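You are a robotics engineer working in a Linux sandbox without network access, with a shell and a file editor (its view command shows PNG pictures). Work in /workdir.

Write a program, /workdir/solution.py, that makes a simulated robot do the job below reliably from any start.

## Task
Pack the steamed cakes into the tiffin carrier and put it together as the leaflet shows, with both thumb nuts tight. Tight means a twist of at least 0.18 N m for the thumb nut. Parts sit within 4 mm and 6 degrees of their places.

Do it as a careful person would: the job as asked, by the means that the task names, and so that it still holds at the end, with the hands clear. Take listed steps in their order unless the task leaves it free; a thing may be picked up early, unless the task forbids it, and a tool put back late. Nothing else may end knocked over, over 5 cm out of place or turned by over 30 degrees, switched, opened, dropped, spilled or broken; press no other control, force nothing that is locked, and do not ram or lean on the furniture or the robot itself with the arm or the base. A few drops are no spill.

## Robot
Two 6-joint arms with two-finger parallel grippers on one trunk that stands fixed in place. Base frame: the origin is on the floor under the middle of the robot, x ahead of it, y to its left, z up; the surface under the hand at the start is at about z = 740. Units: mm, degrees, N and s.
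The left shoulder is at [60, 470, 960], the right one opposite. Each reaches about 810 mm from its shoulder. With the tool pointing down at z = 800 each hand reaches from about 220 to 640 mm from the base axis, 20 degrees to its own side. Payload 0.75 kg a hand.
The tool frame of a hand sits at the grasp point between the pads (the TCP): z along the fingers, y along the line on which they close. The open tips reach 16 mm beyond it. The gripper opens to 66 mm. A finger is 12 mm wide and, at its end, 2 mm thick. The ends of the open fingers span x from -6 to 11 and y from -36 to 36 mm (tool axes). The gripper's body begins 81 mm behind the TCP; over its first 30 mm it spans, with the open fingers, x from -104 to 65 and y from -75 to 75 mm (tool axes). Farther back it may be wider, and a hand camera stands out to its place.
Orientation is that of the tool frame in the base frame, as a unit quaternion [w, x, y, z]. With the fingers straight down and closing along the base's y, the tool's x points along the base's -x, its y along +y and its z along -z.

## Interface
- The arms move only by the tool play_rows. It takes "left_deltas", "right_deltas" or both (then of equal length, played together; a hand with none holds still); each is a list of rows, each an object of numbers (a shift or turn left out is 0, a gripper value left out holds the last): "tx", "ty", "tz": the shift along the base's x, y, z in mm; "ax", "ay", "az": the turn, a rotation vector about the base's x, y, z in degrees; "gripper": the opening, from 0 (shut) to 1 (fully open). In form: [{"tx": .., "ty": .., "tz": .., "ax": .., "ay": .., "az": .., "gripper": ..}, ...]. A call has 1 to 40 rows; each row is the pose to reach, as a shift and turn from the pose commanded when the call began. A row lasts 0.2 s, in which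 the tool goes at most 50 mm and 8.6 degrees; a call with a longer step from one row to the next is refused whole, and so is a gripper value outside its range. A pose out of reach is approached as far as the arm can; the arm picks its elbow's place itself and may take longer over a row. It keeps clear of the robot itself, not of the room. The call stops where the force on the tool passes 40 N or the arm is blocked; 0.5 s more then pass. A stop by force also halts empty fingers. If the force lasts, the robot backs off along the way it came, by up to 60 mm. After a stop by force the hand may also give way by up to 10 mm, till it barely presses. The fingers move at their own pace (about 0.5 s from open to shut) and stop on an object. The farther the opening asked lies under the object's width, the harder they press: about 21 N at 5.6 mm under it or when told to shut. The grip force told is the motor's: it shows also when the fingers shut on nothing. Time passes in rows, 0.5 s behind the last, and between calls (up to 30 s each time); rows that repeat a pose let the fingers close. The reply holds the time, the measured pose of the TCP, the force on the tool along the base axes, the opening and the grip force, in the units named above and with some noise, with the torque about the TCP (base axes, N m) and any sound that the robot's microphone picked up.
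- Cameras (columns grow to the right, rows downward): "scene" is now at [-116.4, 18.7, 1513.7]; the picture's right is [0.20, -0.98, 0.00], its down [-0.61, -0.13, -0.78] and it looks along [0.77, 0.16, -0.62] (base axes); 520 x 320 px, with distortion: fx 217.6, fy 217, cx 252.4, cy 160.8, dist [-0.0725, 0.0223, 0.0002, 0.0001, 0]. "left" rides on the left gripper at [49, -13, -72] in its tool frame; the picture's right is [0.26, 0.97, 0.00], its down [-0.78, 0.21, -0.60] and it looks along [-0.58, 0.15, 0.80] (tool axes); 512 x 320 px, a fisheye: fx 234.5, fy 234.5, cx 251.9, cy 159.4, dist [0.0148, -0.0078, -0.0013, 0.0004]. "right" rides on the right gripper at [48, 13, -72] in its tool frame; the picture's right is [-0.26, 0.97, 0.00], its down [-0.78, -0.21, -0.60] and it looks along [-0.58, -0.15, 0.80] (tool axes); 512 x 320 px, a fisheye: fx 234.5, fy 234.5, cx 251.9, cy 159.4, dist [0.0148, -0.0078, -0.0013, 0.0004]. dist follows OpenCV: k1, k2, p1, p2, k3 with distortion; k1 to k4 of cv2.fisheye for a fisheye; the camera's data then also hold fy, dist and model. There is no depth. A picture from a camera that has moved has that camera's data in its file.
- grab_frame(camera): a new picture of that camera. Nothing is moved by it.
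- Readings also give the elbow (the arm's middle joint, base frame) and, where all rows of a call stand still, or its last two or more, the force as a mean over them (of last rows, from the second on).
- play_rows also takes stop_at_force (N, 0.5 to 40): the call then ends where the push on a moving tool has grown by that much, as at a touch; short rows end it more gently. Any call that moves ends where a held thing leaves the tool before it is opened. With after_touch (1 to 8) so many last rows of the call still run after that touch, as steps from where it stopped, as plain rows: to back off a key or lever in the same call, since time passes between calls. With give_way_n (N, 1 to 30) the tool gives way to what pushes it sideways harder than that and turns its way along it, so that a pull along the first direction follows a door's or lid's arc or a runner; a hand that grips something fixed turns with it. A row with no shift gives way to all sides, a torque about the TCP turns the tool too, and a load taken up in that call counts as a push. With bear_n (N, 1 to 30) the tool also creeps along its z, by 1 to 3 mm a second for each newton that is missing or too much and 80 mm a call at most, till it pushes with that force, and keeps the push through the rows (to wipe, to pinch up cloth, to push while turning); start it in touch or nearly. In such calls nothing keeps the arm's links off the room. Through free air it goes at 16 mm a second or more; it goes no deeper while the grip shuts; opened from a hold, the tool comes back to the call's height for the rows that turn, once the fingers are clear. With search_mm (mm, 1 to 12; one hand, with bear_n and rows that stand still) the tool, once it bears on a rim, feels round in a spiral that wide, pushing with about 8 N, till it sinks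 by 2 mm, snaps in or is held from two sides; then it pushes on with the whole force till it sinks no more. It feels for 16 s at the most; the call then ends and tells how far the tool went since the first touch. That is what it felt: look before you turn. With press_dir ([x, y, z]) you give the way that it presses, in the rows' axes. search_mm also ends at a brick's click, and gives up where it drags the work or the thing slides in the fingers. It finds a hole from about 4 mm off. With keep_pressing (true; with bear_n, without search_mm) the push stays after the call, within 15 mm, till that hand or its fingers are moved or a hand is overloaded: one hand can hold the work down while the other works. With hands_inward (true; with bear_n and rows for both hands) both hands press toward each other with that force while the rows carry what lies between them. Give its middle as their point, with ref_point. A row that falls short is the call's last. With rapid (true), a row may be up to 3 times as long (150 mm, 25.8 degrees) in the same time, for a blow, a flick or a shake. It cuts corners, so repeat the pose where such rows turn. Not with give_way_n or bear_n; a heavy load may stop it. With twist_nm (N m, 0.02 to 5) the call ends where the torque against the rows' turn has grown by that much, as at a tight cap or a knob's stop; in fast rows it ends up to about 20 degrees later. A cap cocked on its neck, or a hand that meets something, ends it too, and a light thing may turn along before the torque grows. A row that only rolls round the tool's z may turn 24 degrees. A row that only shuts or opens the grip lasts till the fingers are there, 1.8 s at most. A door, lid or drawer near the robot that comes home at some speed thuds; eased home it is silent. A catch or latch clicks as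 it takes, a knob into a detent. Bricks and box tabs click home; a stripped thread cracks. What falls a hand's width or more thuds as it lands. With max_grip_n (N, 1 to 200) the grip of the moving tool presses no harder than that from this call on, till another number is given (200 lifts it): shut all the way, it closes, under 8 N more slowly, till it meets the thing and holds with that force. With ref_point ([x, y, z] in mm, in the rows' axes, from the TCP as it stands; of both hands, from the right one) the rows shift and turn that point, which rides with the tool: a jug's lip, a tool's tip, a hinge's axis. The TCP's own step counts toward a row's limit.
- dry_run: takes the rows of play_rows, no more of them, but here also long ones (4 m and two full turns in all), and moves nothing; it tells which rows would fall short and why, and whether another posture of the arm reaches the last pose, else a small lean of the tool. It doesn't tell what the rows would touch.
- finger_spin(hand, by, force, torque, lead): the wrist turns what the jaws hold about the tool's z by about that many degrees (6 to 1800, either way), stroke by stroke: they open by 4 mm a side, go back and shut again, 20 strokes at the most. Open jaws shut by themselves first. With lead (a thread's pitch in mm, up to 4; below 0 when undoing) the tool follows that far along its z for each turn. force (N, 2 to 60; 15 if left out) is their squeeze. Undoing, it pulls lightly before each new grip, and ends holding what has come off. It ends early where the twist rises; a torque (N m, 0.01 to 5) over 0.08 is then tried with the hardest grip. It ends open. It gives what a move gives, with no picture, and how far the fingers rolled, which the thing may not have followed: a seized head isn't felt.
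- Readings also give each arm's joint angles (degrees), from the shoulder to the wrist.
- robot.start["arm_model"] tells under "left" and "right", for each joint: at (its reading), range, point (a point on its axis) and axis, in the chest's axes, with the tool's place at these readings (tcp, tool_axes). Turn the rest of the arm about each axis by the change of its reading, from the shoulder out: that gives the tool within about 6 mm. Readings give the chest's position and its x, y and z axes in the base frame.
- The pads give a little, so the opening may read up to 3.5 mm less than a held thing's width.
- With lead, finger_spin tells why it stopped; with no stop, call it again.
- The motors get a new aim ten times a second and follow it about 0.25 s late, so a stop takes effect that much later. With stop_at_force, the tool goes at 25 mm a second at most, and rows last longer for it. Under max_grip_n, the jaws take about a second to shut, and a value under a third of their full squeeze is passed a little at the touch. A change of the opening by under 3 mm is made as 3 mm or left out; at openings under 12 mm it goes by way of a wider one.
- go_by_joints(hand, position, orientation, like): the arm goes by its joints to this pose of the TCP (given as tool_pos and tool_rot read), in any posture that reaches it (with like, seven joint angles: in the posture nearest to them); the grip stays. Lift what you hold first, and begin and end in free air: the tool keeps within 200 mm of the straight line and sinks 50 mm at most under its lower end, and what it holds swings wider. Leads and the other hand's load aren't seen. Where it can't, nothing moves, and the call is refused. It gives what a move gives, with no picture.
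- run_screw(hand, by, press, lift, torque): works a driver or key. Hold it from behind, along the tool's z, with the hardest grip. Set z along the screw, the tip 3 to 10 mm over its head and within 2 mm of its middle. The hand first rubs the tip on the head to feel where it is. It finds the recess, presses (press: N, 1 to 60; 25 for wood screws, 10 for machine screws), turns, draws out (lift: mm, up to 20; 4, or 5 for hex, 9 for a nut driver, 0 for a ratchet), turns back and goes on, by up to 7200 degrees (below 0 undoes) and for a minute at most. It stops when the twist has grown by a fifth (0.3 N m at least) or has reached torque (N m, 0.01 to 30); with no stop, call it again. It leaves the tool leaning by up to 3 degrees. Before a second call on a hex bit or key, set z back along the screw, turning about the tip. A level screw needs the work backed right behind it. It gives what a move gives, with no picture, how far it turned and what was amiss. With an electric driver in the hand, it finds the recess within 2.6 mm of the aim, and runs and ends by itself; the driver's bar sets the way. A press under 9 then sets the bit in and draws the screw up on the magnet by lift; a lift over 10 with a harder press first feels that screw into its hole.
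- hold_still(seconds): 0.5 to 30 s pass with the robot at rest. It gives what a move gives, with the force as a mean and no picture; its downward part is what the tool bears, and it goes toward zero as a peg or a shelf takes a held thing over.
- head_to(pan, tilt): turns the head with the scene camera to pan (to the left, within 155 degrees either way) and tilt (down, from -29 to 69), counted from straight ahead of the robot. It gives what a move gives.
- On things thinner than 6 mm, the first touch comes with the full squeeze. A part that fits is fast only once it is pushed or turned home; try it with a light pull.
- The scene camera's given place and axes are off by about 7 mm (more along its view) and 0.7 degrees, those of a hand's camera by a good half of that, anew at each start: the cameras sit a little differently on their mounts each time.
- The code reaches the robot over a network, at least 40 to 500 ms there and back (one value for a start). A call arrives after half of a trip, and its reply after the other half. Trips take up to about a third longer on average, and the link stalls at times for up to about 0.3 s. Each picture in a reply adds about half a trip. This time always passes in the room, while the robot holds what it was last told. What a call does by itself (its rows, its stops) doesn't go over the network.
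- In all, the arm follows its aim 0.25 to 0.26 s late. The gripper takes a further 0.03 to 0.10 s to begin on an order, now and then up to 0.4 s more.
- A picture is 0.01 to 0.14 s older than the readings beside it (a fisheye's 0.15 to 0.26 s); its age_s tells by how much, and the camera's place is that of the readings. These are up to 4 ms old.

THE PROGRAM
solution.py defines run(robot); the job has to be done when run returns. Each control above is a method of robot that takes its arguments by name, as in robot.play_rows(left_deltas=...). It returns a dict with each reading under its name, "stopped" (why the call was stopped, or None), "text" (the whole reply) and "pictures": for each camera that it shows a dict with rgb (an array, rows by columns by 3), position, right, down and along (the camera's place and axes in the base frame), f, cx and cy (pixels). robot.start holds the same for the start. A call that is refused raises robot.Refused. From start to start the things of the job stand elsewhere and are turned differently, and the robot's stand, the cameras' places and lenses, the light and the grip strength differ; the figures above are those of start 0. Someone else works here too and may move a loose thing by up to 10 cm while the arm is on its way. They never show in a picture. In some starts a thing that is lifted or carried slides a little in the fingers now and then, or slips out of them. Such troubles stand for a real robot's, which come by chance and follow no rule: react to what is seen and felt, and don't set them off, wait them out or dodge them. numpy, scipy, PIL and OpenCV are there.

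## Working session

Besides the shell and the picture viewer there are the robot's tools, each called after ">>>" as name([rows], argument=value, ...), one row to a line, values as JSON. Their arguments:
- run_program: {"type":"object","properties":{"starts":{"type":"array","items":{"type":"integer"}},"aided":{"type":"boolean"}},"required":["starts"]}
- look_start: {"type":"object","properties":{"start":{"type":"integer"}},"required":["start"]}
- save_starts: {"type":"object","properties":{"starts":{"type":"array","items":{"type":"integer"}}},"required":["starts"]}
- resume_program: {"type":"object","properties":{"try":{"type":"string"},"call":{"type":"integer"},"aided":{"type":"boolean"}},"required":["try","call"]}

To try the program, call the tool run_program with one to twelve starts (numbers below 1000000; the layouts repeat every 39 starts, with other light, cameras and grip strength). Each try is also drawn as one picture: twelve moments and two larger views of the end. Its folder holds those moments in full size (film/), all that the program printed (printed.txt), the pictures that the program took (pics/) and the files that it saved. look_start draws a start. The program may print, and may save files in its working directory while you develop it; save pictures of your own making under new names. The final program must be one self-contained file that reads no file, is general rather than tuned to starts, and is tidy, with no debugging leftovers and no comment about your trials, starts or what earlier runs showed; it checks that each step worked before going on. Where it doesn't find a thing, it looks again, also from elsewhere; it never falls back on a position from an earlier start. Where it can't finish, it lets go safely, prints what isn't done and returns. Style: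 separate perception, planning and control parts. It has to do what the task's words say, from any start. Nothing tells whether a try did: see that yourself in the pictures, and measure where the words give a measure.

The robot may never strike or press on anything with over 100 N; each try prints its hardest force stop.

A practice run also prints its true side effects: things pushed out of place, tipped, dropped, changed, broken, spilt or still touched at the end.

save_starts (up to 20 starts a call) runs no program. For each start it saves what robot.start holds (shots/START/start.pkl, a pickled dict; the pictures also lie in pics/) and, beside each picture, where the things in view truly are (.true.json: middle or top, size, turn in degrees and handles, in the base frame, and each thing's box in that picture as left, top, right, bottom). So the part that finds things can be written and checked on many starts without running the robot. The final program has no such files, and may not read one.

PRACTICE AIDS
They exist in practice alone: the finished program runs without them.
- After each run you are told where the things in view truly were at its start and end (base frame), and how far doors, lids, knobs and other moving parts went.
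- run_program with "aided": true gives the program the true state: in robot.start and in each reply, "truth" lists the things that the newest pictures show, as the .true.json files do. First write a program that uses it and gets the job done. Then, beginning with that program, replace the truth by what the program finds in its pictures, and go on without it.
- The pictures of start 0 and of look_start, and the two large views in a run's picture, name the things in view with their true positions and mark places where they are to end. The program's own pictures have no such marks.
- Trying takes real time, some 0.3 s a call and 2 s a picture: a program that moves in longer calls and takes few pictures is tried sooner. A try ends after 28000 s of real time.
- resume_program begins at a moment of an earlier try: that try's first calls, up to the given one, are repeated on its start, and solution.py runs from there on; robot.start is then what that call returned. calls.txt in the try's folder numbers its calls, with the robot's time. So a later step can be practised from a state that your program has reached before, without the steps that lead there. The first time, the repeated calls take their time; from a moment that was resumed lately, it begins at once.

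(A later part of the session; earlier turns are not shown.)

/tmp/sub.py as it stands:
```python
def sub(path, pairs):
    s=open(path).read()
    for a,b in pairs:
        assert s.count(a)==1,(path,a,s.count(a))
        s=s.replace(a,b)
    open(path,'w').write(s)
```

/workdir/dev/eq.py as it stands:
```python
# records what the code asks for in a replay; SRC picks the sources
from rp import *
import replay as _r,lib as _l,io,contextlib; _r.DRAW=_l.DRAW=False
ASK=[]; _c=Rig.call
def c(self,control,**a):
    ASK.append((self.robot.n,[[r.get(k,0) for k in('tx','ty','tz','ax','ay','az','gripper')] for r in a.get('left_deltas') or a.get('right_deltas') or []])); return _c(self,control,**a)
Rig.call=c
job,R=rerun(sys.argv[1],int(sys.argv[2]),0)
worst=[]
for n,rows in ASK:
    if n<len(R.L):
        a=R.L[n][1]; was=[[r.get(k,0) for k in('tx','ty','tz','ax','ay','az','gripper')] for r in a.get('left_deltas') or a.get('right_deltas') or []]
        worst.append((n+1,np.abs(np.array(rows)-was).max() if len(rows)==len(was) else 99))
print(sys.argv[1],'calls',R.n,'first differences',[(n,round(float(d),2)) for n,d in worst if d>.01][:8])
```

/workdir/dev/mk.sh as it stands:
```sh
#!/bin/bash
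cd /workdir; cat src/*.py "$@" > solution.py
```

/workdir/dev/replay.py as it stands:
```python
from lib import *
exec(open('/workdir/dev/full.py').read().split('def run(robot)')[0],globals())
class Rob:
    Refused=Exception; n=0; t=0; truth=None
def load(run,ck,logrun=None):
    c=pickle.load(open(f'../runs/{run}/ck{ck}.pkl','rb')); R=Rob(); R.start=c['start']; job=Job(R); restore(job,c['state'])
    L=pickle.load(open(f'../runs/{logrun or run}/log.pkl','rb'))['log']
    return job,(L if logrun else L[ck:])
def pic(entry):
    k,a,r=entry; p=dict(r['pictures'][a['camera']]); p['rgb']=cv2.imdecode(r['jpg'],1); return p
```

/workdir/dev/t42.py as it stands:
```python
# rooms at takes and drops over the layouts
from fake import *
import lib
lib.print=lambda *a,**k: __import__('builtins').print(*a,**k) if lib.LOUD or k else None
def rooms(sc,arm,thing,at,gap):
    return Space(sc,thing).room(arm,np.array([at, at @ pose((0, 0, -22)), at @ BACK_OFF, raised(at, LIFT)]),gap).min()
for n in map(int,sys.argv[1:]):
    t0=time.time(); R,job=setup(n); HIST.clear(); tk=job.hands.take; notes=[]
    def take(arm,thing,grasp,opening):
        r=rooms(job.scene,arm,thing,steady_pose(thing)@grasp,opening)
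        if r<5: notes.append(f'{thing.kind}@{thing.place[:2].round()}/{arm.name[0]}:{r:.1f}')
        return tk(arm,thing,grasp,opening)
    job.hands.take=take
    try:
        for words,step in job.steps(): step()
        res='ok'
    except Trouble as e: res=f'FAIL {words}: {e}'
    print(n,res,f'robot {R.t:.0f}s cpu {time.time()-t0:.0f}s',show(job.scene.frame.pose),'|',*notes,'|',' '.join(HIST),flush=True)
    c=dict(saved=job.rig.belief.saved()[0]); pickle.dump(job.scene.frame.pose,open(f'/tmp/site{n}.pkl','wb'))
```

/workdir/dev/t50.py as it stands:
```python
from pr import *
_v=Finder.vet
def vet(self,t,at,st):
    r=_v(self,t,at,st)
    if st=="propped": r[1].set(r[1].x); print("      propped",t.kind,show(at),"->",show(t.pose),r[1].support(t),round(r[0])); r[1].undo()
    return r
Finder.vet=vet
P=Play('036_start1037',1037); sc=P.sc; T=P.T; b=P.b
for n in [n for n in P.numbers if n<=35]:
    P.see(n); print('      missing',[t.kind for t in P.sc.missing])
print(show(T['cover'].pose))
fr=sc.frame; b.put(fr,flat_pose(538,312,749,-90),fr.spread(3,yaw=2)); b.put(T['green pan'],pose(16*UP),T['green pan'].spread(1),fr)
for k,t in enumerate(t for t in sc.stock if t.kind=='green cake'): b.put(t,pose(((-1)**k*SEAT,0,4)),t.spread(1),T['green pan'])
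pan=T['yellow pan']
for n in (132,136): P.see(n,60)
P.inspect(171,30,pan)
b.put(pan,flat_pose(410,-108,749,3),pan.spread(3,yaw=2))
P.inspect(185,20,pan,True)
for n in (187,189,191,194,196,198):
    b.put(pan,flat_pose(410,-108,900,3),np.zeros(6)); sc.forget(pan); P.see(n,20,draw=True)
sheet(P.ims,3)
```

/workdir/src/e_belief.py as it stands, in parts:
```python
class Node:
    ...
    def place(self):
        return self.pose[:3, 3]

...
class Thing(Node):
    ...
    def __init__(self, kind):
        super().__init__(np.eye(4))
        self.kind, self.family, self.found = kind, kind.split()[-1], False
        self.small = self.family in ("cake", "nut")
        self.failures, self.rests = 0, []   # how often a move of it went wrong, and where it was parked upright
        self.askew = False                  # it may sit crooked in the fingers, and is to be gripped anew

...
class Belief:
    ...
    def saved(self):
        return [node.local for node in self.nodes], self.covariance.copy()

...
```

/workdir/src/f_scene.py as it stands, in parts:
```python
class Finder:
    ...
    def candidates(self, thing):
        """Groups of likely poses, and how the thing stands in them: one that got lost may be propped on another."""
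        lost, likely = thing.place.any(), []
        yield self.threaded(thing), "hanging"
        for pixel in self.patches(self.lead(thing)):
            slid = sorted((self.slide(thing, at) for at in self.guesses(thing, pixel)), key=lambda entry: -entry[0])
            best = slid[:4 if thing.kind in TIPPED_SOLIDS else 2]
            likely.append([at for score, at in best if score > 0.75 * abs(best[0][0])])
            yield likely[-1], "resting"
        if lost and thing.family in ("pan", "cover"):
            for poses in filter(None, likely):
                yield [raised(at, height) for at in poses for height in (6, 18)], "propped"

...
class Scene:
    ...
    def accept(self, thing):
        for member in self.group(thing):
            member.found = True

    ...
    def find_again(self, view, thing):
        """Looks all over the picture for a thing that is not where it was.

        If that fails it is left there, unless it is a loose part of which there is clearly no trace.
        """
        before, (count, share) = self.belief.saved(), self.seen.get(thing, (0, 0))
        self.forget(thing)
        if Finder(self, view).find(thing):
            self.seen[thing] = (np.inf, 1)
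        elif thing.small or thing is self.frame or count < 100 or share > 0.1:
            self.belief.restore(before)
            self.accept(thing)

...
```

```bash
cd /workdir; cat src/i_skills.py
```

```text
class Hands:
    """The skills: looking for things, taking them, setting them down, and turning the nuts."""

    def __init__(self, rig, scene, planner):
        self.rig, self.scene, self.planner, self.belief = rig, scene, planner, rig.belief

    def go(self, arm, target, gap=None):
        """Takes a clear way to a pose, after the other arm has made room."""
        other = self.rig.other(arm)
        if abs(other.pose[1, 3] - target[1, 3]) < 330 or abs(other.pose[1, 3]) < 330 and other.pose[2, 3] < 970:
            self.rest(other)
        self.travel(arm, target, gap)

    def travel(self, arm, target, gap=None):
        if arm.held is not None and self.scene.on_rods(arm.held):
            self.withdraw(arm, BOARD_Z + ROD_TOP + 12 - arm.held.place[2])
        way = clear_way(self.scene, arm, target, max(gap or 0, arm.gap))
        if way is None:
            raise Trouble(f"there is no clear way for the {arm.name} arm")
        arm.follow(way, gap)

    def rest(self, arm):
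        if arm.miss(self.planner.rest_pose(arm)) > 40:
            self.travel(arm, self.planner.rest_pose(arm))

    def view(self, point, *focus, height=985, arms=None, whim=0.0):
        """Looks at a point from above; tells whether the things in focus showed."""
        arm, at = self.planner.viewpoint(point, height, arms, whim)
        if arm is None:
            return False
        self.go(arm, at)
        return self.scene.look(arm, *focus)

    def survey(self):
        """Looks the board over with both hands."""
        for arm, places in zip(self.rig.arms, ((-70, -310), (130, 340))):
            for x in places:
                self.view(apply(self.scene.board.pose, (x, 0, 0)), height=1000, arms=[arm])

    def search(self, thing):
        """Looks from more and more places until the thing is found, first where it last was."""
        grid = itertools.product((-450, -300, -150, 0, 150, 300, 450), (-110, 100), [0])
        points, last = apply(self.scene.board.pose, list(grid)), thing.place
        if last.any():
            below = np.r_[last[:2], BOARD_Z]
            points = sorted(points, key=lambda point: norm(point - last))
            points = [last if last[2] < BOARD_Z + ROD_TOP else below, below, *points]
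        for whim, arms in ((1, [arm for arm in self.rig.arms if arm.held is None]), (5, self.rig.arms)):
            for point in points:
                if not thing.found:
                    self.view(point, whim=whim, arms=arms)
        if not thing.found:
            raise Hopeless(f"a {thing.kind} is nowhere to be seen")

    def take(self, arm, thing, grasp, opening):
        """Grips a thing with the tool at that pose in its frame; tells False if it was not as planned for."""
        grip, planned = GRIPS[thing.hold], steady_pose(thing) @ grasp
        self.go(arm, planned @ BACK_OFF, opening)
        self.belief.loosen(thing, thing.spread(1.5, yaw=1) if thing.parent is None else thing.spread(0.3))
        if not self.scene.inspect(arm, thing):
            self.scene.forget(thing)
            raise Trouble(f"the {thing.kind} is not where it was")
        target = steady_pose(thing) @ grasp
        change = step_between(planned, target)
        if norm(change[:3]) > 14 or norm(change[3:]) > 9:
            return False
        arm.follow(np.concatenate([glide(arm.pose, target @ pose((0, 0, -30)), 0.5),
                                   glide(target @ pose((0, 0, -30)), target, 0.4)]))
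        arm.settle(target, 1.8)
        arm.grip(0, grip.force)
        if not grip.least < arm.gap < grip.most:
            arm.grip(opening)
            arm.move(arm.pose @ BACK_OFF, 0.5)
            raise Trouble(f"the fingers missed the {thing.kind}")
        self.take_over(arm, thing, grasp, target)
        return True

    def take_over(self, arm, thing, grasp, target):
        """Notes that the thing now rides in the hand, lined up with the fingers."""
        thing.askew = thing.small and (tilt_of(thing.pose) > 5 or abs(self.scene.inset(thing.place)) < 20)
        if thing.small:
            lined_up = thing.local @ inverse(thing.pose) @ target @ inverse(self.unspun(grasp))
            thing.local = pose(thing.local[:3, 3], lined_up)
        else:
            slant = np.degrees(np.arctan(grasp[2, 1] / grasp[2, 2]))
            thing.local = thing.local @ grasp @ pose(rotation=about(0, slant)) @ inverse(grasp)
        self.belief.attach(thing, arm.hand)
        self.belief.loosen(thing, thing.spread(1.2, 1.2, 2, 2))
        arm.held = thing

    @staticmethod
    def unspun(grasp):
        """The same grasp of a round thing, in a frame whose y runs along the closing of the fingers."""
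        return pose(rotation=about(2, 90 - bearing(grasp[:3, 1]))) @ grasp

    def pick(self, transfer, thing):
        arm = transfer.arm
        if self.take(arm, thing, transfer.grasp, transfer.opening):
            arm.move(raised(arm.pose, LIFT), 0.5)
            self.check_hold(arm)

    def check_hold(self, arm, *others):
        """Makes sure by feel and by eye that the thing is still in the fingers, and finds how it sits there."""
        thing = arm.held
        if arm.gap < GRIPS[thing.hold].least:
            raise Trouble(f"the {thing.kind} slipped out")
        self.belief.loosen(thing, thing.spread(0.2, 0.2, 0.3, 0.3))
        if others:
            self.scene.look(arm, *others, thing)
        else:
            self.scene.inspect(arm, thing)
        for other in others:
            if self.scene.belied(other):
                self.scene.forget(other)
                raise Trouble(f"the {other.kind} is not where it was")

    def aim(self, arm, goal, height):
        """The tool pose that puts the held thing that high over a goal."""
        return raised(goal, height) @ inverse(arm.held.local)

    def release(self, arm, parent=None):
        thing, at, grip = arm.held, arm.pose, GRIPS[arm.held.hold]
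        self.belief.attach(thing, parent)
        arm.held = None
        arm.grip(grip.release)
        arm.settle(at, 3.5, tries=1)

    def withdraw(self, arm, height):
        arm.move(raised(arm.pose, height), 0.5)

    def set_down(self, transfer, thing):
        """Parks the held thing on the board."""
        arm, goal, hooked = transfer.arm, transfer.goal, thing.hold == "leg"
        self.go(arm, self.aim(arm, goal, LIFT))
        self.check_hold(arm)
        if not np.isfinite(strain(arm, self.aim(arm, goal, 0))) or arm.miss(self.aim(arm, goal, LIFT)) > 25:
            return
        arm.move(self.aim(arm, goal, 5), 0.4)
        arm.move(self.aim(arm, goal, 0.5), 0.15, free=False)
        self.release(arm)
        lying = tilt_of(goal) > 45
        at = thing.pose if lying else flat_pose(*thing.place[:2], BOARD_Z, yaw_of(thing.pose))
        self.belief.put(thing, at, thing.spread(4, 2, 10) if lying else thing.spread(3, yaw=2))
        if not lying:
            thing.rests.append(pose(thing.place) if thing.small else at)
        arm.move(arm.pose @ BACK_OFF if hooked else raised(arm.pose, 45), 0.5)
        if not self.scene.inspect(arm, thing):
            self.scene.forget(thing)

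    def fit(self, transfer, thing):
        """Brings the held thing to its seat and lets go."""
        arm, seat = transfer.arm, transfer.seat
        local = inverse(seat.parent.pose) @ transfer.goal
        entry, hover = entry_height(thing, seat), hover_height(thing, seat)

        def aim(height):
            return self.aim(arm, seat.parent.pose @ local, height)

        def look_at(height):
            self.check_hold(arm, self.scene.frame)
            return arm.miss(aim(height)) < 20 and np.isfinite(strain(arm, aim(height)))

        self.go(arm, aim(hover))
        if not look_at(hover):
            return
        if thing.family == "cake":
            arm.move(aim(entry + 6), 0.5)
            if not look_at(entry + 6):
                return
            arm.move(aim(12), 0.4)
            look_at(12)
            arm.settle(aim(12), 1.5)
            arm.move(aim(1), 0.15, free=False)
        else:
            arm.follow(np.concatenate([glide(arm.pose, aim(hover - 5), 0.5),
                                       glide(aim(hover - 5), aim(entry + 7), 0.4)]))
            self.thread(arm, aim, entry, look_at)
        self.release(arm, seat.parent)
        if thing.family == "nut":
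            self.belief.put(thing, raised(local, entry - 6), thing.spread(0.2, 2), seat.parent)
        else:
            spread = thing.spread(2, 1.5, 4) if thing.small else thing.spread(1.2, 2.5, 2, 0.7)
            self.belief.put(thing, local, spread, seat.parent)
        self.withdraw(arm, 40)

    def thread(self, arm, aim, entry, look_at):
        """Lowers the held thing down the rods. It may catch on their tips and at the ends of their threads."""
        thing, height, catches, bias = arm.held, entry + 7, 0, np.zeros(3)
        holes = [(side * SPAN * (not thing.small), 0, 0) for side in SIDES]
        stages = [entry - 5.5] if thing.small else [entry - 8, max(entry - (ROD_TOP - THREAD_END) - 8, -1), -1]
        (allowed, circle), afresh = (3, 1.7) if thing.small else (4.5, 2.5), True
        while stages:
            goal = stages[0]
            if afresh:
                if not look_at(height):
                    raise Trouble(f"the {thing.kind} shifted in the fingers")
                arm.settle(shifted(aim(height - 2), bias), 0.9)
            if height - goal < 26:
                arm.stir(shifted(aim(goal), bias), circle + 0.5 * (catches % 3))
            else:
                arm.move(aim(goal), 0.25, free=False)
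            if not thing.small:     # a catch swings a large part in the fingers
                self.belief.loosen(thing, carry_matrix(thing.local[:3, 3])[:, 3:] * [0.7, 2, 0.5])
            look_at(goal)
            wanted = aim(goal) @ thing.local
            behind = (apply(thing.pose, holes) - apply(wanted, holes))[:, 2].max()
            afresh = behind > allowed
            catches += afresh
            if catches > (6 if thing.small else 4):
                thing.askew = True
                raise Trouble(f"the {thing.kind} does not go down the rods")
            if afresh:
                height = goal + behind + 7
                bias = np.clip(0.5 * (bias + wanted[:3, 3] - thing.place), -2.5, 2.5) * [1, 1, 0]
                self.withdraw(arm, aim(height)[2, 3] - arm.pose[2, 3])
            else:
                height, stages = goal, [stage for stage in stages if stage < goal]

    def haul(self, pan, site):
        """Slides the frame to a site by the empty pan that sits on it."""
        arm, frame = self.rig.left, self.scene.frame
        grasp = self.planner.haul_grasp(pan, site)
        if grasp is None:
            raise Trouble("the frame is out of reach")
        local = pan.local
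        if not self.take(arm, pan, grasp, GRIPS["pan"].opening):
            return
        try:
            for _ in range(6):
                step = step_between(frame.pose, site)
                length = max(norm(step[:3]) / 80, norm(step[3:]) / 20)
                if length < 0.1:
                    break
                self.slide(arm, local, moved(frame.pose, step / max(length, 1)))
            arm.move(self.aim(arm, frame.pose @ local, 0), 0.15, free=False)
        finally:
            self.release(arm, frame)
            self.belief.put(pan, local, pan.spread(1.2, 1, 1.5, 0.7), frame)
            self.withdraw(arm, 40)
        self.scene.look(arm, frame, pan)

    def slide(self, arm, local, goal):
        """One stretch of a haul, with the pan held just over its place on the frame."""
        frame = self.scene.frame
        way = raised(glide(frame.pose, goal, 0.3), 2.5) @ local @ inverse(arm.held.local)
        self.belief.attach(frame, arm.hand)
        try:
            arm.follow(way, free=False)
        finally:
            self.belief.put(frame, flat_pose(*frame.place[:2], BOARD_Z, yaw_of(frame.pose)), frame.spread(3, yaw=3))
        self.check_hold(arm, frame)

    def tow(self, site):
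        """Slides the packed carrier to a site by its lowest lug, where the pull does not tip it."""
        arm, frame = self.rig.left, self.scene.frame
        if not self.take(arm, frame, self.planner.haul_grasp(frame, site), GRIPS["frame"].opening):
            return
        try:
            arm.follow(glide(frame.pose, site, 0.25) @ inverse(frame.local), free=False)
        finally:
            self.release(arm)
            self.belief.put(frame, flat_pose(*frame.place[:2], BOARD_Z, yaw_of(frame.pose)), frame.spread(4, yaw=4))
            arm.move(arm.pose @ BACK_OFF, 0.5)
            self.scene.astray = True

    def recover(self):
        """After a trouble: notes what has left the fingers, and opens those again."""
        for arm in self.rig.arms:
            thing = arm.held
            if thing is not None:
                grip = GRIPS[thing.hold]
                arm.grip(0, grip.force)
                if arm.gap < grip.least:
                    arm.held = None
                    self.scene.forget(thing)
                    arm.grip(grip.release)

    def leave(self, arm):
        """Sets down whatever the hand still holds, and takes it out of the way."""
        for _ in range(3):
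            with contextlib.suppress(*self.rig.troubles):
                self.recover()
                transfer = arm.held and self.planner.transfer(arm.held)
                if transfer:
                    self.set_down(transfer, arm.held)
                if arm.held is None:
                    self.rest(arm)
                    return


class Nutting:
    """Turning a thumb nut that sits on its rod. The hand stays in one place, so that the carrier does too."""

    SNUG, TIGHT = 0.12, 0.18    # N m
    SQUEEZE = 28

    def __init__(self, hands, nut, seat):
        self.hands, self.scene, self.belief, self.arm = hands, hands.scene, hands.belief, hands.rig.left
        self.nut, self.seat, self.grip = nut, seat, GRIPS["nut"]

    def __enter__(self):
        self.hands.go(self.arm, raised(self.hands.planner.stroke_middle(self.nut, self.seat), 35), self.grip.opening)
        self.watch()
        if self.scene.belied(self.nut):
            self.scene.forget(self.nut)
            raise Trouble("the nut is not on its rod")
        self.arm.move(self.middle, 0.4)
        self.centre(1.0)
        self.arm.grip(self.grip.release)
        return self

    def __exit__(self, *trouble):
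        self.arm.settle(self.middle, 5, tries=1)
        self.hands.withdraw(self.arm, 45)

    @property
    def middle(self):
        return self.hands.planner.stroke_middle(self.nut, self.seat, self.arm.pose)

    @property
    def height(self):
        return self.nut.local[2, 3] - self.seat.local[2, 3]

    def watch(self, turned=0.0):
        """Finds the carrier and the nut again; the carrier may have turned along by so much."""
        frame, nut = self.scene.frame, self.nut
        self.belief.loosen(self.arm.hand, [0.5, 0.5, 0, 0, 0, 1])
        self.belief.loosen(frame, frame.spread(1.5, yaw=1))
        self.belief.loosen(frame, carry_matrix(frame.place - nut.place)[:, 5:] * turned / 5)
        self.belief.put(nut, raised(self.seat.local, np.clip(self.height, 0, 10)), nut.spread(0.7, 1.2), frame)
        self.scene.look(self.arm, frame, nut)
        if self.scene.belied(frame):
            raise Trouble("the carrier is not where it was")

    def centre(self, within, turned=0.0):
        self.watch(turned)
        if norm(step_between(self.arm.pose, self.middle)[:3] * [1, 1, 0.7]) > within:
            self.arm.settle(self.middle, 1.2)

    def stroke(self, angle, step, twist):
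        """Turns back, grips the nut, turns it and lets go.

        Tells how far the hand turned, whether the twist stopped it, and whether it was pushed aside.
        """
        arm = self.arm
        arm.roll((arm.joints_for(self.middle)[5] - arm.aim[5]) * arm.chain.sign[5] - angle / 2)
        arm.grip(0, self.SQUEEZE)
        gripped, start = self.grip.least < arm.gap < self.grip.most, arm.pose
        stopped = arm.roll(angle, step, twist_nm=twist) if gripped else None
        arm.grip(self.grip.release)
        if not gripped:
            raise Trouble("the fingers missed the nut")
        change = step_between(start, arm.pose)
        return norm(change[3:]), "torque" in (stopped or ""), norm(change[:2]) > 3.5

    def run_down(self):
        """Quick strokes until the nut bears on the handle; tells whether it did so from the start."""
        for count in range(1, 61):
            turned, stopped, aside = self.stroke(STROKE, 23, self.SNUG)
            stopped = stopped and turned < STROKE - 12
            if stopped or aside or count % 5 == 0:
                self.centre(3)
                if self.height < (4.5 if stopped else 2 if aside else -np.inf):
                    return count == 1
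        raise Trouble("the nut does not run down")

    def tighten(self):
        """Slow strokes until the twist has stopped two; where the fingers slip before that, less is asked."""
        margin = 0.12
        for _ in range(5):
            stops = 0
            for _ in range(7):
                turned, stopped, _ = self.stroke(50, 2.5, self.TIGHT + margin)
                self.centre(2.5, turned)
                stops += stopped
                if stops == 2:
                    return
            if self.run_down():
                margin /= 1.6
        raise Trouble("the nut does not get tight")


# ======================================================================================
# The job
# ======================================================================================


def is_seated(thing, seat):
    """Whether a cake stands in its ring, a nut is on its rod, or both holes of a larger part are down on the rods."""
    local = inverse(seat.parent.pose @ seat.local) @ thing.pose
    if thing.small:
        return norm(local[:3, 3] * [1, 1, thing.family == "cake" or 0.25]) < 3.5 and tilt_of(local) < 5.5
    offsets = np.abs(apply(local, [(side * SPAN, 0, 0) for side in SIDES])) - (SPAN, 0, 0)
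    return (np.abs(offsets) < (6, 6, 3.5)).all() and tilt_of(local) < 5.5


class Job:
    """The steps of the leaflet, each checked before the next."""

    TIME_LIMIT = 4000

    def __init__(self, robot):
        self.rig = Rig(robot)
        self.scene = Scene(self.rig)
        self.planner = Planner(self.scene)
        self.hands = Hands(self.rig, self.scene, self.planner)
        self.fitted = []

    def steps(self):
        """What is to be done, in words and as a function."""
        frame, scene = self.scene.frame, self.scene
        yield "find the things", self.find_things
        for pan, cake in zip(PANS, CAKES):
            seat = Seat(frame, pose(LEVELS[pan] * UP))
            yield f"put the {pan} on the frame", functools.partial(self.install, pan, seat)
            tray = next(thing for thing in scene.stock if thing.kind == pan)
            if pan == PANS[0]:
                haul = functools.partial(self.hands.haul, tray)
                yield "bring the frame within reach", functools.partial(self.relocate, haul)
            for side in SIDES:
                seat = Seat(tray, pose((side * SEAT, 0, PLATE)))
                yield f"put a {cake} in the {pan}", functools.partial(self.install, cake, seat)
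        for kind in ("cover", "handle"):
            yield f"put the {kind} on", functools.partial(self.install, kind, Seat(frame, pose(LEVELS[kind] * UP)))
        seats = [Seat(frame, pose((side * SPAN, 0, LEVELS["nut"]))) for side in SIDES]
        for seat in seats:
            yield "screw a thumb nut on", functools.partial(self.install, "nut", seat)
        yield "tighten the thumb nuts", functools.partial(self.tighten, seats)

    def find_things(self):
        start = self.rig.robot.start
        picture = start["pictures"]["scene"]
        for pan in (10, 30, -10, 0):
            if self.scene.find_board(picture):
                break
            self.rig.call("head_to", pan=pan, tilt=45)
            picture = self.rig.picture("scene")
        else:
            raise Trouble("the work board is nowhere to be seen")
        for arm in self.rig.arms:
            self.scene.find_mount(arm, start["pictures"][arm.name])
        for arm in self.rig.arms:
            self.scene.look(arm, picture=start["pictures"][arm.name])
        self.hands.survey()
        self.find_missing()
        self.check_frame()

    def check_frame(self):
        frame = self.scene.frame
        if frame.found and not self.hands.view(frame.place, frame, arms=[self.rig.left]):
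            self.scene.forget(frame)
        self.scene.astray = False

    def find_missing(self):
        if self.scene.astray:
            self.check_frame()
        for thing in self.scene.missing:
            self.hands.search(thing)

    def persist(self, attempt, tries):
        """Repeats an attempt until it tells that the step is done."""
        last = "too many tries"
        for _ in range(tries):
            if self.rig.time > self.TIME_LIMIT:
                raise Hopeless("time is up")
            try:
                self.find_missing()
                if attempt():
                    return
            except self.rig.troubles as trouble:
                if str(trouble) != last:
                    print(f"Trying again: {trouble}.")
                last = str(trouble)
                self.hands.recover()
        raise Trouble(last)

    def advance(self, thing, seat=None, keep_out=np.zeros((0, 2))):
        """Picks the thing up, or puts it down if it is in hand."""
        try:
            transfer = self.planner.transfer(thing, seat, keep_out)
            if transfer is None:
                self.hands.view(thing.place, thing, whim=5)
                if thing.small and not thing.held:
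                    self.scene.forget(thing)
                raise Trouble(f"no hand can move the {thing.kind}")
            if transfer.arm.held is None:
                self.hands.pick(transfer, thing)
            elif transfer.seat is None:
                self.hands.set_down(transfer, thing)
            else:
                self.hands.fit(transfer, thing)
        except Trouble:
            thing.failures += 1
            raise

    def install(self, kind, seat):
        """Gets a thing of that kind into a seat: the one in hand, or else the one nearest to the fitting arm."""
        def rank(thing):
            away = norm(thing.place - apply(seat.parent.pose, seat.local[:3, 3])) > 40
            return thing.parent is None, away, norm(thing.place - self.rig.left.chain.shoulder)

        def attempt():
            spare = [thing for thing in self.scene.stock if thing.kind == kind and thing not in self.fitted]
            thing = min(spare, key=rank)
            if thing.parent is None and is_seated(thing, seat):
                self.rig.belief.attach(thing, seat.parent)
            elif thing.parent is not seat.parent:
                if self.fitted and not thing.held:
                    self.relocate(self.hands.tow, thing)
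                self.advance(thing, seat)
                return False
            elif kind != "nut":
                self.check_seat(thing, seat)
            if kind == "nut":
                with Nutting(self.hands, thing, seat) as nutting:
                    nutting.run_down()
            self.fitted.append(thing)
            return True

        self.persist(attempt, 30)

    def check_seat(self, thing, seat):
        frame, arm = self.scene.frame, self.rig.left
        self.scene.look(arm, frame, thing)
        if not self.scene.shows(thing):
            self.hands.view(thing.place, frame, thing, arms=[arm])
        shown = self.scene.shows(thing)
        if shown and is_seated(thing, seat):
            return
        if shown and not thing.small:
            self.rig.belief.attach(thing, None)
        else:
            self.scene.forget(thing)
        raise Trouble(f"the {thing.kind} does not sit right")

    def tighten(self, seats):
        """Tightens the nuts by turns, since each changes the load on the other."""
        def attempt(nut, seat):
            with Nutting(self.hands, nut, seat) as nutting:
                nutting.tighten()
            return True

        for k in (1, 0, 1):
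            self.persist(functools.partial(attempt, self.fitted[k - 2], seats[k]), 4)

    def relocate(self, slide, wanted=None):
        """Slides the frame to where the arm gets at both rods and at a wanted thing, clearing the way first."""
        fixed, plan = [], None

        def attempt():
            nonlocal plan
            held = next((arm.held for arm in self.rig.arms if arm.held), None)
            if held is None or plan is None:
                plan = self.planner.site(fixed, wanted)
            site, blockers, ground = plan
            if held:
                self.advance(held, keep_out=ground)
            elif norm(step_between(self.scene.frame.pose, site)) < 1:
                return True
            elif not blockers:
                slide(site)
                fixed.clear()
            elif self.planner.transfer(blockers[0], keep_out=ground):
                self.advance(blockers[0], keep_out=ground)
            else:
                fixed.append(blockers[0])
            return False

        self.persist(attempt, 24)

    def finish(self):
        for arm in self.rig.arms:
            self.hands.leave(arm)


def run(robot):
    job = Job(robot)
    steps = list(job.steps())
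    for index, (words, step) in enumerate(steps):
        try:
            step()
        except Exception as trouble:    # whatever it is, the hands still have to let go
            print(f"Stopped: {trouble}. Not done: " + "; ".join(words for words, _ in steps[index:]) + ".")
            break
    else:
        print("The carrier is packed and put together, and both thumb nuts are tight.")
    job.finish()
```

```bash
cd /workdir; cat > /tmp/e1.py <<'E'
import sys; sys.path.insert(0,'/tmp')
from sub import sub
sub('src/e_belief.py',[('''        self.kind, self.family, self.found = kind, kind.split()[-1], False
''','''        self.kind, self.family = kind, kind.split()[-1]
        self.found = self.met = False       # whether its place is known, and whether it ever was
''')])
sub('src/f_scene.py',[('''        lost, likely = thing.place.any(), []
''','''        likely = []
'''),('if lost and thing.family in','if thing.met and thing.family in'),('member.found = True','member.found = member.met = True')])
sub('src/i_skills.py',[('        if last.any():\n','        if thing.met:\n')])
E
python3 /tmp/e1.py; cat dev/lib.py | head -40; cd dev; time python3 t50.py 2>&1 | cut -c1-260 | tail -70
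```

```text
import sys,pickle,json,glob,os
for f in sorted(glob.glob('/workdir/src/*.py'))+['/workdir/dev/debug.py']: exec(compile(open(f).read(),f,'exec'),globals())
def layout(s):
    return sum([json.load(open(f'/workdir/shots/{s}/pics/000_{c}.true.json'))['things'] for c in('scene','left','right')],[])
class Still:
    Refused=Exception
    def __init__(s,n): s.start=pickle.load(open(f'/workdir/shots/{n}/start.pkl','rb')); s.start['truth']=layout(n)
def sheet(ims,cols,name='/workdir/v/a.png'):
    ims=list(ims)
    while len(ims)%cols: ims.append(ims[0]*0)
    cv2.imwrite(name,np.vstack([np.hstack(ims[i:i+cols]) for i in range(0,len(ims),cols)]))
      missing ['brown cake']
  [25] t=0 look 1.2s 
      missing ['brown cake']
  [27] t=0 look 1.5s 
      missing ['brown cake']
  [30] t=0 look 0.4s 
      missing ['brown cake']
  [32] t=0 look 0.7s 
     FOUND brown cake [631.2 513.6 757.8] yaw 96.8 tilt 80.2 
      missing []
  [35] t=0 look 0.2s 
      missing []
[ 421.2 -133.7  749. ] yaw -90.0 tilt 0.0
  [132] t=0 look 0.3s 
  [136] t=0 look 0.2s 
  [171] t=0 look 0.3s yellow pan 577 0.93 ; 
   inspect 171 True [ 579.2 -133.4  749. ] yaw -89.8 tilt 0.0 (np.int64(577), np.float64(0.9272097053726169))
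      propped yellow pan [407.1 -96.1 755. ] yaw -160.0 tilt 0.0 -> [ 414.3 -105.1  759.4] yaw -175.6 tilt 11.7 (np.int64(616), np.float64(0.4805194805194805)) 0
      propped yellow pan [407.1 -96.1 767. ] yaw -160.0 tilt 0.0 -> [ 413.6 -106.7  764.6] yaw -175.9 tilt 14.7 (np.int64(619), np.float64(0.5525040387722132)) 0
      propped yellow pan [407.1 -96.1 755. ] yaw -170.0 tilt 0.0 -> [ 413.4 -107.4  767.4] yaw -176.6 tilt 16.6 (np.int64(614), np.float64(0.7850162866449512)) 64963
      propped yellow pan [407.1 -96.1 767. ] yaw -170.0 tilt 0.0 -> [ 413.4 -107.5  767.7] yaw -176.5 tilt 16.8 (np.int64(625), np.float64(0.7824)) 64813
  [185] t=0 look 3.8s yellow pan inf 1.00 ; 
     FOUND yellow pan [ 413.4 -107.4  767.4] yaw -176.6 tilt 16.6 
   inspect 185 True [ 413.4 -107.4  767.4] yaw -176.6 tilt 16.6 (inf, 1)
      propped yellow pan [ 412.4 -100.1  755. ] yaw -170.0 tilt 0.0 -> [ 413.4 -107.4  767.5] yaw -176.9 tilt 16.7 (np.int64(560), np.float64(0.8410714285714286)) 29989
      propped yellow pan [ 412.4 -100.1  767. ] yaw -170.0 tilt 0.0 -> [ 413.3 -107.4  767.7] yaw -176.9 tilt 16.8 (np.int64(555), np.float64(0.8414414414414414)) 29715
      propped yellow pan [ 412.4 -100.1  755. ] yaw -160.0 tilt 0.0 -> [ 413.4 -107.4  767.4] yaw -176.8 tilt 16.8 (np.int64(560), np.float64(0.8392857142857143)) 29989
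      propped yellow pan [ 412.4 -100.1  767. ] yaw -160.0 tilt 0.0 -> [ 413.3 -107.4  767.7] yaw -176.8 tilt 16.8 (np.int64(559), np.float64(0.8318425760286225)) 29840
  [187] t=0 look 3.1s BAD [('cover', 284, 0.44)]
     FOUND yellow pan [ 413.4 -107.4  767.4] yaw -176.8 tilt 16.8 
      propped pink pan [ 409.2 -100.3  755. ] yaw -170.0 tilt 0.0 -> [ 413.7 -107.6  767.2] yaw -176.6 tilt 16.7 (np.int64(601), np.float64(0.8119800332778702)) 0
      propped pink pan [ 409.2 -100.3  767. ] yaw -170.0 tilt 0.0 -> [ 413.7 -107.6  767.4] yaw -176.6 tilt 16.8 (np.int64(601), np.float64(0.8136439267886856)) 0
      propped pink pan [409.2 -94.3 755. ] yaw -160.0 tilt 0.0 -> [ 413.7 -107.5  767.2] yaw -176.6 tilt 16.7 (np.int64(601), np.float64(0.8119800332778702)) 0
      propped pink pan [409.2 -94.3 767. ] yaw -160.0 tilt 0.0 -> [ 413.7 -107.6  767.4] yaw -176.6 tilt 16.7 (np.int64(603), np.float64(0.8076285240464345)) 0
      propped yellow pan [ 409.2 -100.3  755. ] yaw -170.0 tilt 0.0 -> [ 413.7 -107.6  767.2] yaw -176.6 tilt 16.7 (np.int64(601), np.float64(0.8735440931780366)) 34142
      propped yellow pan [ 409.2 -100.3  767. ] yaw -170.0 tilt 0.0 -> [ 413.7 -107.6  767.4] yaw -176.6 tilt 16.8 (np.int64(602), np.float64(0.867109634551495)) 34372
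      propped yellow pan [409.2 -94.3 755. ] yaw -160.0 tilt 0.0 -> [ 413.7 -107.5  767.2] yaw -176.6 tilt 16.7 (np.int64(598), np.float64(0.8745819397993311)) 34255
      propped yellow pan [409.2 -94.3 767. ] yaw -160.0 tilt 0.0 -> [ 413.7 -107.6  767.4] yaw -176.6 tilt 16.8 (np.int64(600), np.float64(0.8716666666666667)) 34257
  [189] t=0 look 4.6s BAD [('cover', 199, 0.43), ('pink pan', 47, 0.26)]
     FOUND yellow pan [ 413.7 -107.6  767.4] yaw -176.6 tilt 16.8 
      propped yellow pan [ 415.5 -101.9  755. ] yaw -180.0 tilt 0.0 -> [ 413.5 -107.5  767.4] yaw -176.6 tilt 16.5 (np.int64(570), np.float64(0.9140350877192982)) 33642
      propped yellow pan [ 415.5 -101.9  767. ] yaw -180.0 tilt 0.0 -> [ 413.5 -107.5  767.6] yaw -176.6 tilt 16.5 (np.int64(571), np.float64(0.9211908931698775)) 33777
      propped yellow pan [ 415.5 -101.9  755. ] yaw -170.0 tilt 0.0 -> [ 413.5 -107.5  767.3] yaw -176.6 tilt 16.5 (np.int64(569), np.float64(0.9156414762741653)) 33628
      propped yellow pan [ 415.5 -101.9  767. ] yaw -170.0 tilt 0.0 -> [ 413.5 -107.5  767.6] yaw -176.6 tilt 16.6 (np.int64(572), np.float64(0.9213286713286714)) 33787
  [191] t=0 look 3.0s BAD [('cover', 249, 0.38), ('pink cake', 15, 0.07)]
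     FOUND yellow pan [ 413.5 -107.5  767.6] yaw -176.6 tilt 16.6 
      propped pink pan [405.3 -98.1 755. ] yaw -180.0 tilt 0.0 -> [ 413.6 -107.4  766.8] yaw -176.1 tilt 16.4 (np.int64(262), np.float64(0.8053435114503816)) 0
      propped pink pan [405.3 -98.1 767. ] yaw -180.0 tilt 0.0 -> [ 413.5 -107.6  767.2] yaw -176.0 tilt 16.4 (np.int64(265), np.float64(0.8150943396226416)) 0
      propped pink pan [405.3 -98.1 755. ] yaw -170.0 tilt 0.0 -> [ 413.6 -107.4  766.8] yaw -176.0 tilt 16.4 (np.int64(267), np.float64(0.8127340823970037)) 0
      propped pink pan [405.3 -98.1 767. ] yaw -170.0 tilt 0.0 -> [ 413.5 -107.5  767.1] yaw -175.9 tilt 16.4 (np.int64(263), np.float64(0.8098859315589354)) 0
      propped yellow pan [405.3 -86.1 755. ] yaw -140.0 tilt 0.0 -> [408.  -85.9 756.1] yaw -136.7 tilt 8.5 (np.int64(249), np.float64(0.4779116465863454)) 0
      propped yellow pan [405.3 -86.1 767. ] yaw -140.0 tilt 0.0 -> [406.4 -90.2 763.2] yaw -134.6 tilt 8.0 (np.int64(252), np.float64(0.4365079365079365)) 0
      propped yellow pan [405.3 -92.1 755. ] yaw -60.0 tilt 0.0 -> [ 412.5 -100.3  756.9] yaw -62.4 tilt 14.8 (np.int64(242), np.float64(0.49586776859504134)) 0
      propped yellow pan [405.3 -92.1 767. ] yaw -60.0 tilt 0.0 -> [ 412.8 -104.3  762.5] yaw -66.2 tilt 15.7 (np.int64(232), np.float64(0.49137931034482757)) 0
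  [194] t=0 look 4.6s BAD [('pink pan', 45, 0.29)]
      propped cover [ 439.2 -104.8  755. ] yaw -180.0 tilt 0.0 -> [ 427.6 -105.5  771. ] yaw -175.8 tilt 27.3 (np.int64(192), np.float64(0.625)) 0
      propped cover [ 439.2 -104.8  767. ] yaw -180.0 tilt 0.0 -> [ 432.4 -107.1  772.9] yaw -178.4 tilt 15.1 (np.int64(178), np.float64(0.42134831460674155)) 0
      propped cover [ 439.2 -110.8  755. ] yaw -10.0 tilt 0.0 -> [ 450.6 -109.9  762.7] yaw -2.5 tilt 17.4 (np.int64(184), np.float64(0.33695652173913043)) 0
      propped cover [ 439.2 -110.8  767. ] yaw -10.0 tilt 0.0 -> [ 426.2 -116.7  774.2] yaw 7.0 tilt 19.4 (np.int64(172), np.float64(0.48255813953488375)) 0
      propped yellow pan [ 426.9 -114.3  755. ] yaw -50.0 tilt 0.0 -> [ 424.5 -112.2  753.7] yaw -43.7 tilt 10.3 (np.int64(441), np.float64(0.2947845804988662)) 0
      propped yellow pan [ 426.9 -114.3  767. ] yaw -50.0 tilt 0.0 -> [ 421.7 -108.1  759.9] yaw -47.1 tilt 5.6 (np.int64(469), np.float64(0.35181236673773986)) 0
      propped yellow pan [ 426.9 -114.3  755. ] yaw -170.0 tilt 0.0 -> [ 416.3 -108.   764.1] yaw -175.0 tilt 14.5 (np.int64(434), np.float64(0.8617511520737328)) 24608
      propped yellow pan [ 426.9 -114.3  767. ] yaw -170.0 tilt 0.0 -> [ 413.7 -107.4  767.6] yaw -177.0 tilt 17.0 (np.int64(428), np.float64(0.9766355140186916)) 27765
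  [196] t=0 look 4.3s BAD [('cover', 159, 0.18)]
     FOUND yellow pan [ 413.7 -107.4  767.6] yaw -177.0 tilt 17.0 
      propped yellow pan [734.1 159.5 746. ] yaw -120.0 tilt 0.0 -> [729.1 175.6 759.1] yaw -111.6 tilt 15.2 (np.int64(295), np.float64(0.24067796610169492)) 0
      propped yellow pan [734.1 159.5 758. ] yaw -120.0 tilt 0.0 -> [724.6 170.1 765.1] yaw -106.1 tilt 15.1 (np.int64(301), np.float64(0.3122923588039867)) 0
      propped yellow pan [734.1 159.5 746. ] yaw -130.0 tilt 0.0 -> [731.3 156.5 741.5] yaw -115.1 tilt 4.4 (np.int64(235), np.float64(0.2851063829787234)) 0
      propped yellow pan [734.1 159.5 758. ] yaw -130.0 tilt 0.0 -> [738.4 158.6 760.6] yaw -117.7 tilt 14.5 (np.int64(259), np.float64(0.24324324324324326)) 0
  [198] t=0 look 1.8s 
real	0m35.625s
user	1m2.413s
sys	0m0.580s
```

```bash
cd /workdir; cat > /tmp/e2.py <<'E'
import sys; sys.path.insert(0,'/tmp')
from sub import sub
sub('src/f_scene.py',[('''        If that fails it is left there, unless it is a loose part of which there is clearly no trace.
        """
        before, (count, share) = self.belief.saved(), self.seen.get(thing, (0, 0))
''','''        If that fails it is left there, unless it is a loose part that is clearly gone: nothing unknown could hide it.
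        """
        before, (count, share) = self.belief.saved(), self.seen.get(thing, (0, 0))
        gone = count >= 100 and share <= 0.1 and not (thing.small or thing is self.frame or self.missing)
'''),('''        elif thing.small or thing is self.frame or count < 100 or share > 0.1:
''','''        elif not gone:
''')])
E
python3 /tmp/e2.py; diff <(cat old/src_v14/*.py) <(cat src/*.py); cd dev; (time timeout 150 python3 t42.py 6 1 2>&1 | tail -8) & (time timeout 150 python3 t49.py 2>&1 | grep -v "^      propped" | cut -c1-200| tail -24); wait
```

```text
641c641,642
<         self.kind, self.family, self.found = kind, kind.split()[-1], False
---
>         self.kind, self.family = kind, kind.split()[-1]
>         self.found = self.met = False       # whether its place is known, and whether it ever was
968c969
<     def vet(self, thing, at, hanging):
---
>     def vet(self, thing, at, stance):
970c971
<         loose = tilt_of(at) > 1
---
>         loose, hanging, propped = tilt_of(at) > 1, stance == "hanging", stance == "propped"
972c973,974
<         self.scene.belief.put(thing, at, thing.spread(2, 4, 4, 2) if hanging else spread)
---
>         spread = thing.spread(2, 4, 4, 2) if hanging else thing.spread(7, 6, 7, 7) if propped else spread
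>         self.scene.belief.put(thing, at, spread)
979c981
<         least_share, least_gain = (0.68, 2.5) if thing.small else (0.55, 1.5)
---
>         least_share, least_gain = (0.68, 2.5) if thing.small else (0.62 if propped else 0.55, 1.5)
982c984,985
<                 and apply(inverse(self.scene.board.pose), thing.place)[1] < BOARD_HALF[1] + 35)
---
>                 and apply(inverse(self.scene.board.pose), thing.place)[1] < BOARD_HALF[1] + 35
>                 and (not propped or TABLE_Z - 5 < apply(thing.pose, SKINS[thing.kind])[:, 2].min() < BOARD_Z + 28))
987,988c990,992
<         """Groups of likely poses, and whether the thing hangs on the rods in them."""
<         yield self.threaded(thing), True
---
>         """Groups of likely poses, and how the thing stands in them: one that got lost may be propped on another."""
>         likely = []
>         yield self.threaded(thing), "hanging"
992c996,1000
<             yield [at for score, at in best if score > 0.75 * abs(best[0][0])], False
---
>             likely.append([at for score, at in best if score > 0.75 * abs(best[0][0])])
>             yield likely[-1], "resting"
>         if thing.met and thing.family in ("pan", "cover"):
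>             for poses in filter(None, likely):
>                 yield [raised(at, height) for at in poses for height in (6, 18)], "propped"
997,998c1005,1006
<         for poses, hanging in self.candidates(thing):
<             vetted = (self.vet(thing, at, hanging) for at in poses)
---
>         for poses, stance in self.candidates(thing):
>             vetted = (self.vet(thing, at, stance) for at in poses)
1037c1045
<             member.found = True
---
>             member.found = member.met = True
1045c1053
<         """Forgets the small things that seemed to lie where a large one stands: they may be parts of it."""
---
>         """Forgets the things that seemed to lie where a large one stands: they may be parts of it."""
1047,1048c1055,1060
<         for thing in self.things:
<             if thing.small and thing.parent is None and norm(covered - thing.place[:2], axis=1).min() < 6:
---
>         for thing in self.things[2:]:
>             if thing.small:
>                 within = norm(covered - thing.place[:2], axis=1).min() < 6
>             else:
>                 within = norm((thing.place - large.place) * [1, 1, 10]) < 55 and tilt_of(large.pose) < 3
>             if within and thing.parent is None and thing is not large:
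1220,1221c1232,1237
<         """Looks all over the picture for a thing that is not where it was; it is left there if that fails."""
<         before = self.belief.saved()
---
>         """Looks all over the picture for a thing that is not where it was.
> 
>         If that fails it is left there, unless it is a loose part that is clearly gone: nothing unknown could hide it.
>         """
>         before, (count, share) = self.belief.saved(), self.seen.get(thing, (0, 0))
>         gone = count >= 100 and share <= 0.1 and not (thing.small or thing is self.frame or self.missing)
1225c1241
<         else:
---
>         elif not gone:
1520c1536,1537
<         slanting = (poses[..., 2, 1] / {"pan": 0.05, "handle": 0.13}.get(self.hold, 0.3)) ** 2
---
>         slopes = (takes if self.hold == "pan" else poses)[..., 2, 1]
>         slanting = (slopes / {"pan": 0.05, "handle": 0.13}.get(self.hold, 0.3)) ** 2
1959c1976
<         if last.any():
---
>         if thing.met:
   inspect 306 True [436.9 406.2 749. ] yaw -152.4 tilt 0.0 (np.int64(791), np.float64(0.8748419721871049))
  [315] t=0 look 7.4s BAD [('handle', 235, 0.28)]
     FOUND pink pan [475.3 458.3 756.3] yaw -140.1 tilt 5.0 
True [475.3 458.3 756.3] yaw -140.1 tilt 5.0
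  [317] t=0 look 1.4s pink pan 675 0.89 ; BAD [('handle', 78, 0.38)]
   inspect 317 True [475.3 458.5 755.8] yaw -140.3 tilt 5.5 (np.int64(675), np.float64(0.8948148148148148))
  [320] t=0 look 3.0s BAD [('handle', 172, 0.31)]
     FOUND pink pan [475.2 457.8 749. ] yaw -140.0 tilt 0.0 
True [475.2 457.8 749. ] yaw -140.0 tilt 0.0
  [322] t=0 look 6.1s pink pan inf 1.00 ; BAD [('handle', 80, 0.24)]
     FOUND pink pan [475.2 458.2 755.8] yaw -140.5 tilt 6.0 
   inspect 322 True [475.2 458.2 755.8] yaw -140.5 tilt 6.0 (inf, 1)
  [324] t=0 look 2.6s BAD [('handle', 202, 0.38)]
     FOUND pink pan [474.9 457.7 749. ] yaw -139.9 tilt 0.0 
True [474.9 457.7 749. ] yaw -139.9 tilt 0.0
  [326] t=0 look 6.1s pink pan inf 1.00 ; BAD [('handle', 81, 0.32)]
     FOUND pink pan [475.1 458.1 755.7] yaw -140.5 tilt 6.0 
   inspect 326 True [475.1 458.1 755.7] yaw -140.5 tilt 6.0 (inf, 1)
  [328] t=0 look 1.5s BAD [('handle', 189, 0.4)]
     FOUND pink pan [474.6 457.8 749. ] yaw -140.2 tilt 0.0 
True [474.6 457.8 749. ] yaw -140.2 tilt 0.0
  [330] t=0 look 3.5s pink pan inf 1.00 ; 
     FOUND pink pan [475.1 458.  755.9] yaw -140.4 tilt 5.9 
   inspect 330 True [475.1 458.  755.9] yaw -140.4 tilt 5.9 (inf, 1)
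6 ok robot 890s cpu 47s [526. 230. 749.] yaw -120.0 tilt 0.0 | | han/l:6 haul(-75,30,-30) reach533 gc/r:16 yp/r:35 bc/r:13 pc/l:7 nut/l:9
1 ok robot 951s cpu 54s [480. 230. 749.] yaw -90.0 tilt 0.0 | nut@[379. 110.]/l:4.0 | han/l:6 nut/l:8 haul(-120,45,0) reach526 gc/l:15 gc/r:16 yp/r:18 bc/l:4 bc/r:15 pc/r:15 nut/l:8
real	0m47.187s
user	0m56.637s
sys	0m0.486s

real	1m42.221s
user	1m35.503s
sys	0m0.463s
```

```bash
cd /workdir; dev/mk.sh; awk 'length>120{print FILENAME": "FNR}' solution.py; python3 -c "import solution; print('ok')"; python3 -m pyflakes solution.py 2>&1 | head; grep -n "truth\|debug\|imwrite\|open(" solution.py | head; wc -l solution.py; cp solution.py old/solution_v15.py; rm -rf old/src_v15; cp -r src old/src_v15; cd dev; timeout 100 python3 eq.py 031_start251 720 2>&1 | tail -8 | cut -c1-200
```

```text
ok
python3.13: No module named pyflakes
2519 solution.py
DIVERGED at 12 play_rows grab_frame
031_start251 calls 11 first differences [(1, 0.02), (5, 0.09), (7, 0.05), (9, 99.0), (11, 99.0), (12, 99.0)]
```

```bash
cd /workdir; cat dev/eq.py; ls runs | tail -30; ls runs/036_start1031 | head
```

```text
# records what the code asks for in a replay; SRC picks the sources
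from rp import *
import replay as _r,lib as _l,io,contextlib; _r.DRAW=_l.DRAW=False
ASK=[]; _c=Rig.call
def c(self,control,**a):
    ASK.append((self.robot.n,[[r.get(k,0) for k in('tx','ty','tz','ax','ay','az','gripper')] for r in a.get('left_deltas') or a.get('right_deltas') or []])); return _c(self,control,**a)
Rig.call=c
job,R=rerun(sys.argv[1],int(sys.argv[2]),0)
worst=[]
for n,rows in ASK:
    if n<len(R.L):
        a=R.L[n][1]; was=[[r.get(k,0) for k in('tx','ty','tz','ax','ay','az','gripper')] for r in a.get('left_deltas') or a.get('right_deltas') or []]
        worst.append((n+1,np.abs(np.array(rows)-was).max() if len(rows)==len(was) else 99))
print(sys.argv[1],'calls',R.n,'first differences',[(n,round(float(d),2)) for n,d in worst if d>.01][:8])
033_start1018
033_start1019
033_start1020
033_start1021
033_start1022
033_start1023
033_start1024
033_start1025
033_start1026
033_start1027
033_start1028
033_start1029
035_start14
035_start16
035_start18
035_start24
035_start30
035_start4
036_start1031
036_start1033
036_start1035
036_start1037
036_start1039
036_start1041
036_start1043
036_start1045
036_start1048
036_start1050
036_start1054
036_start1068
calls.txt
film
film.png
pics
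printed.txt
solution.py
```

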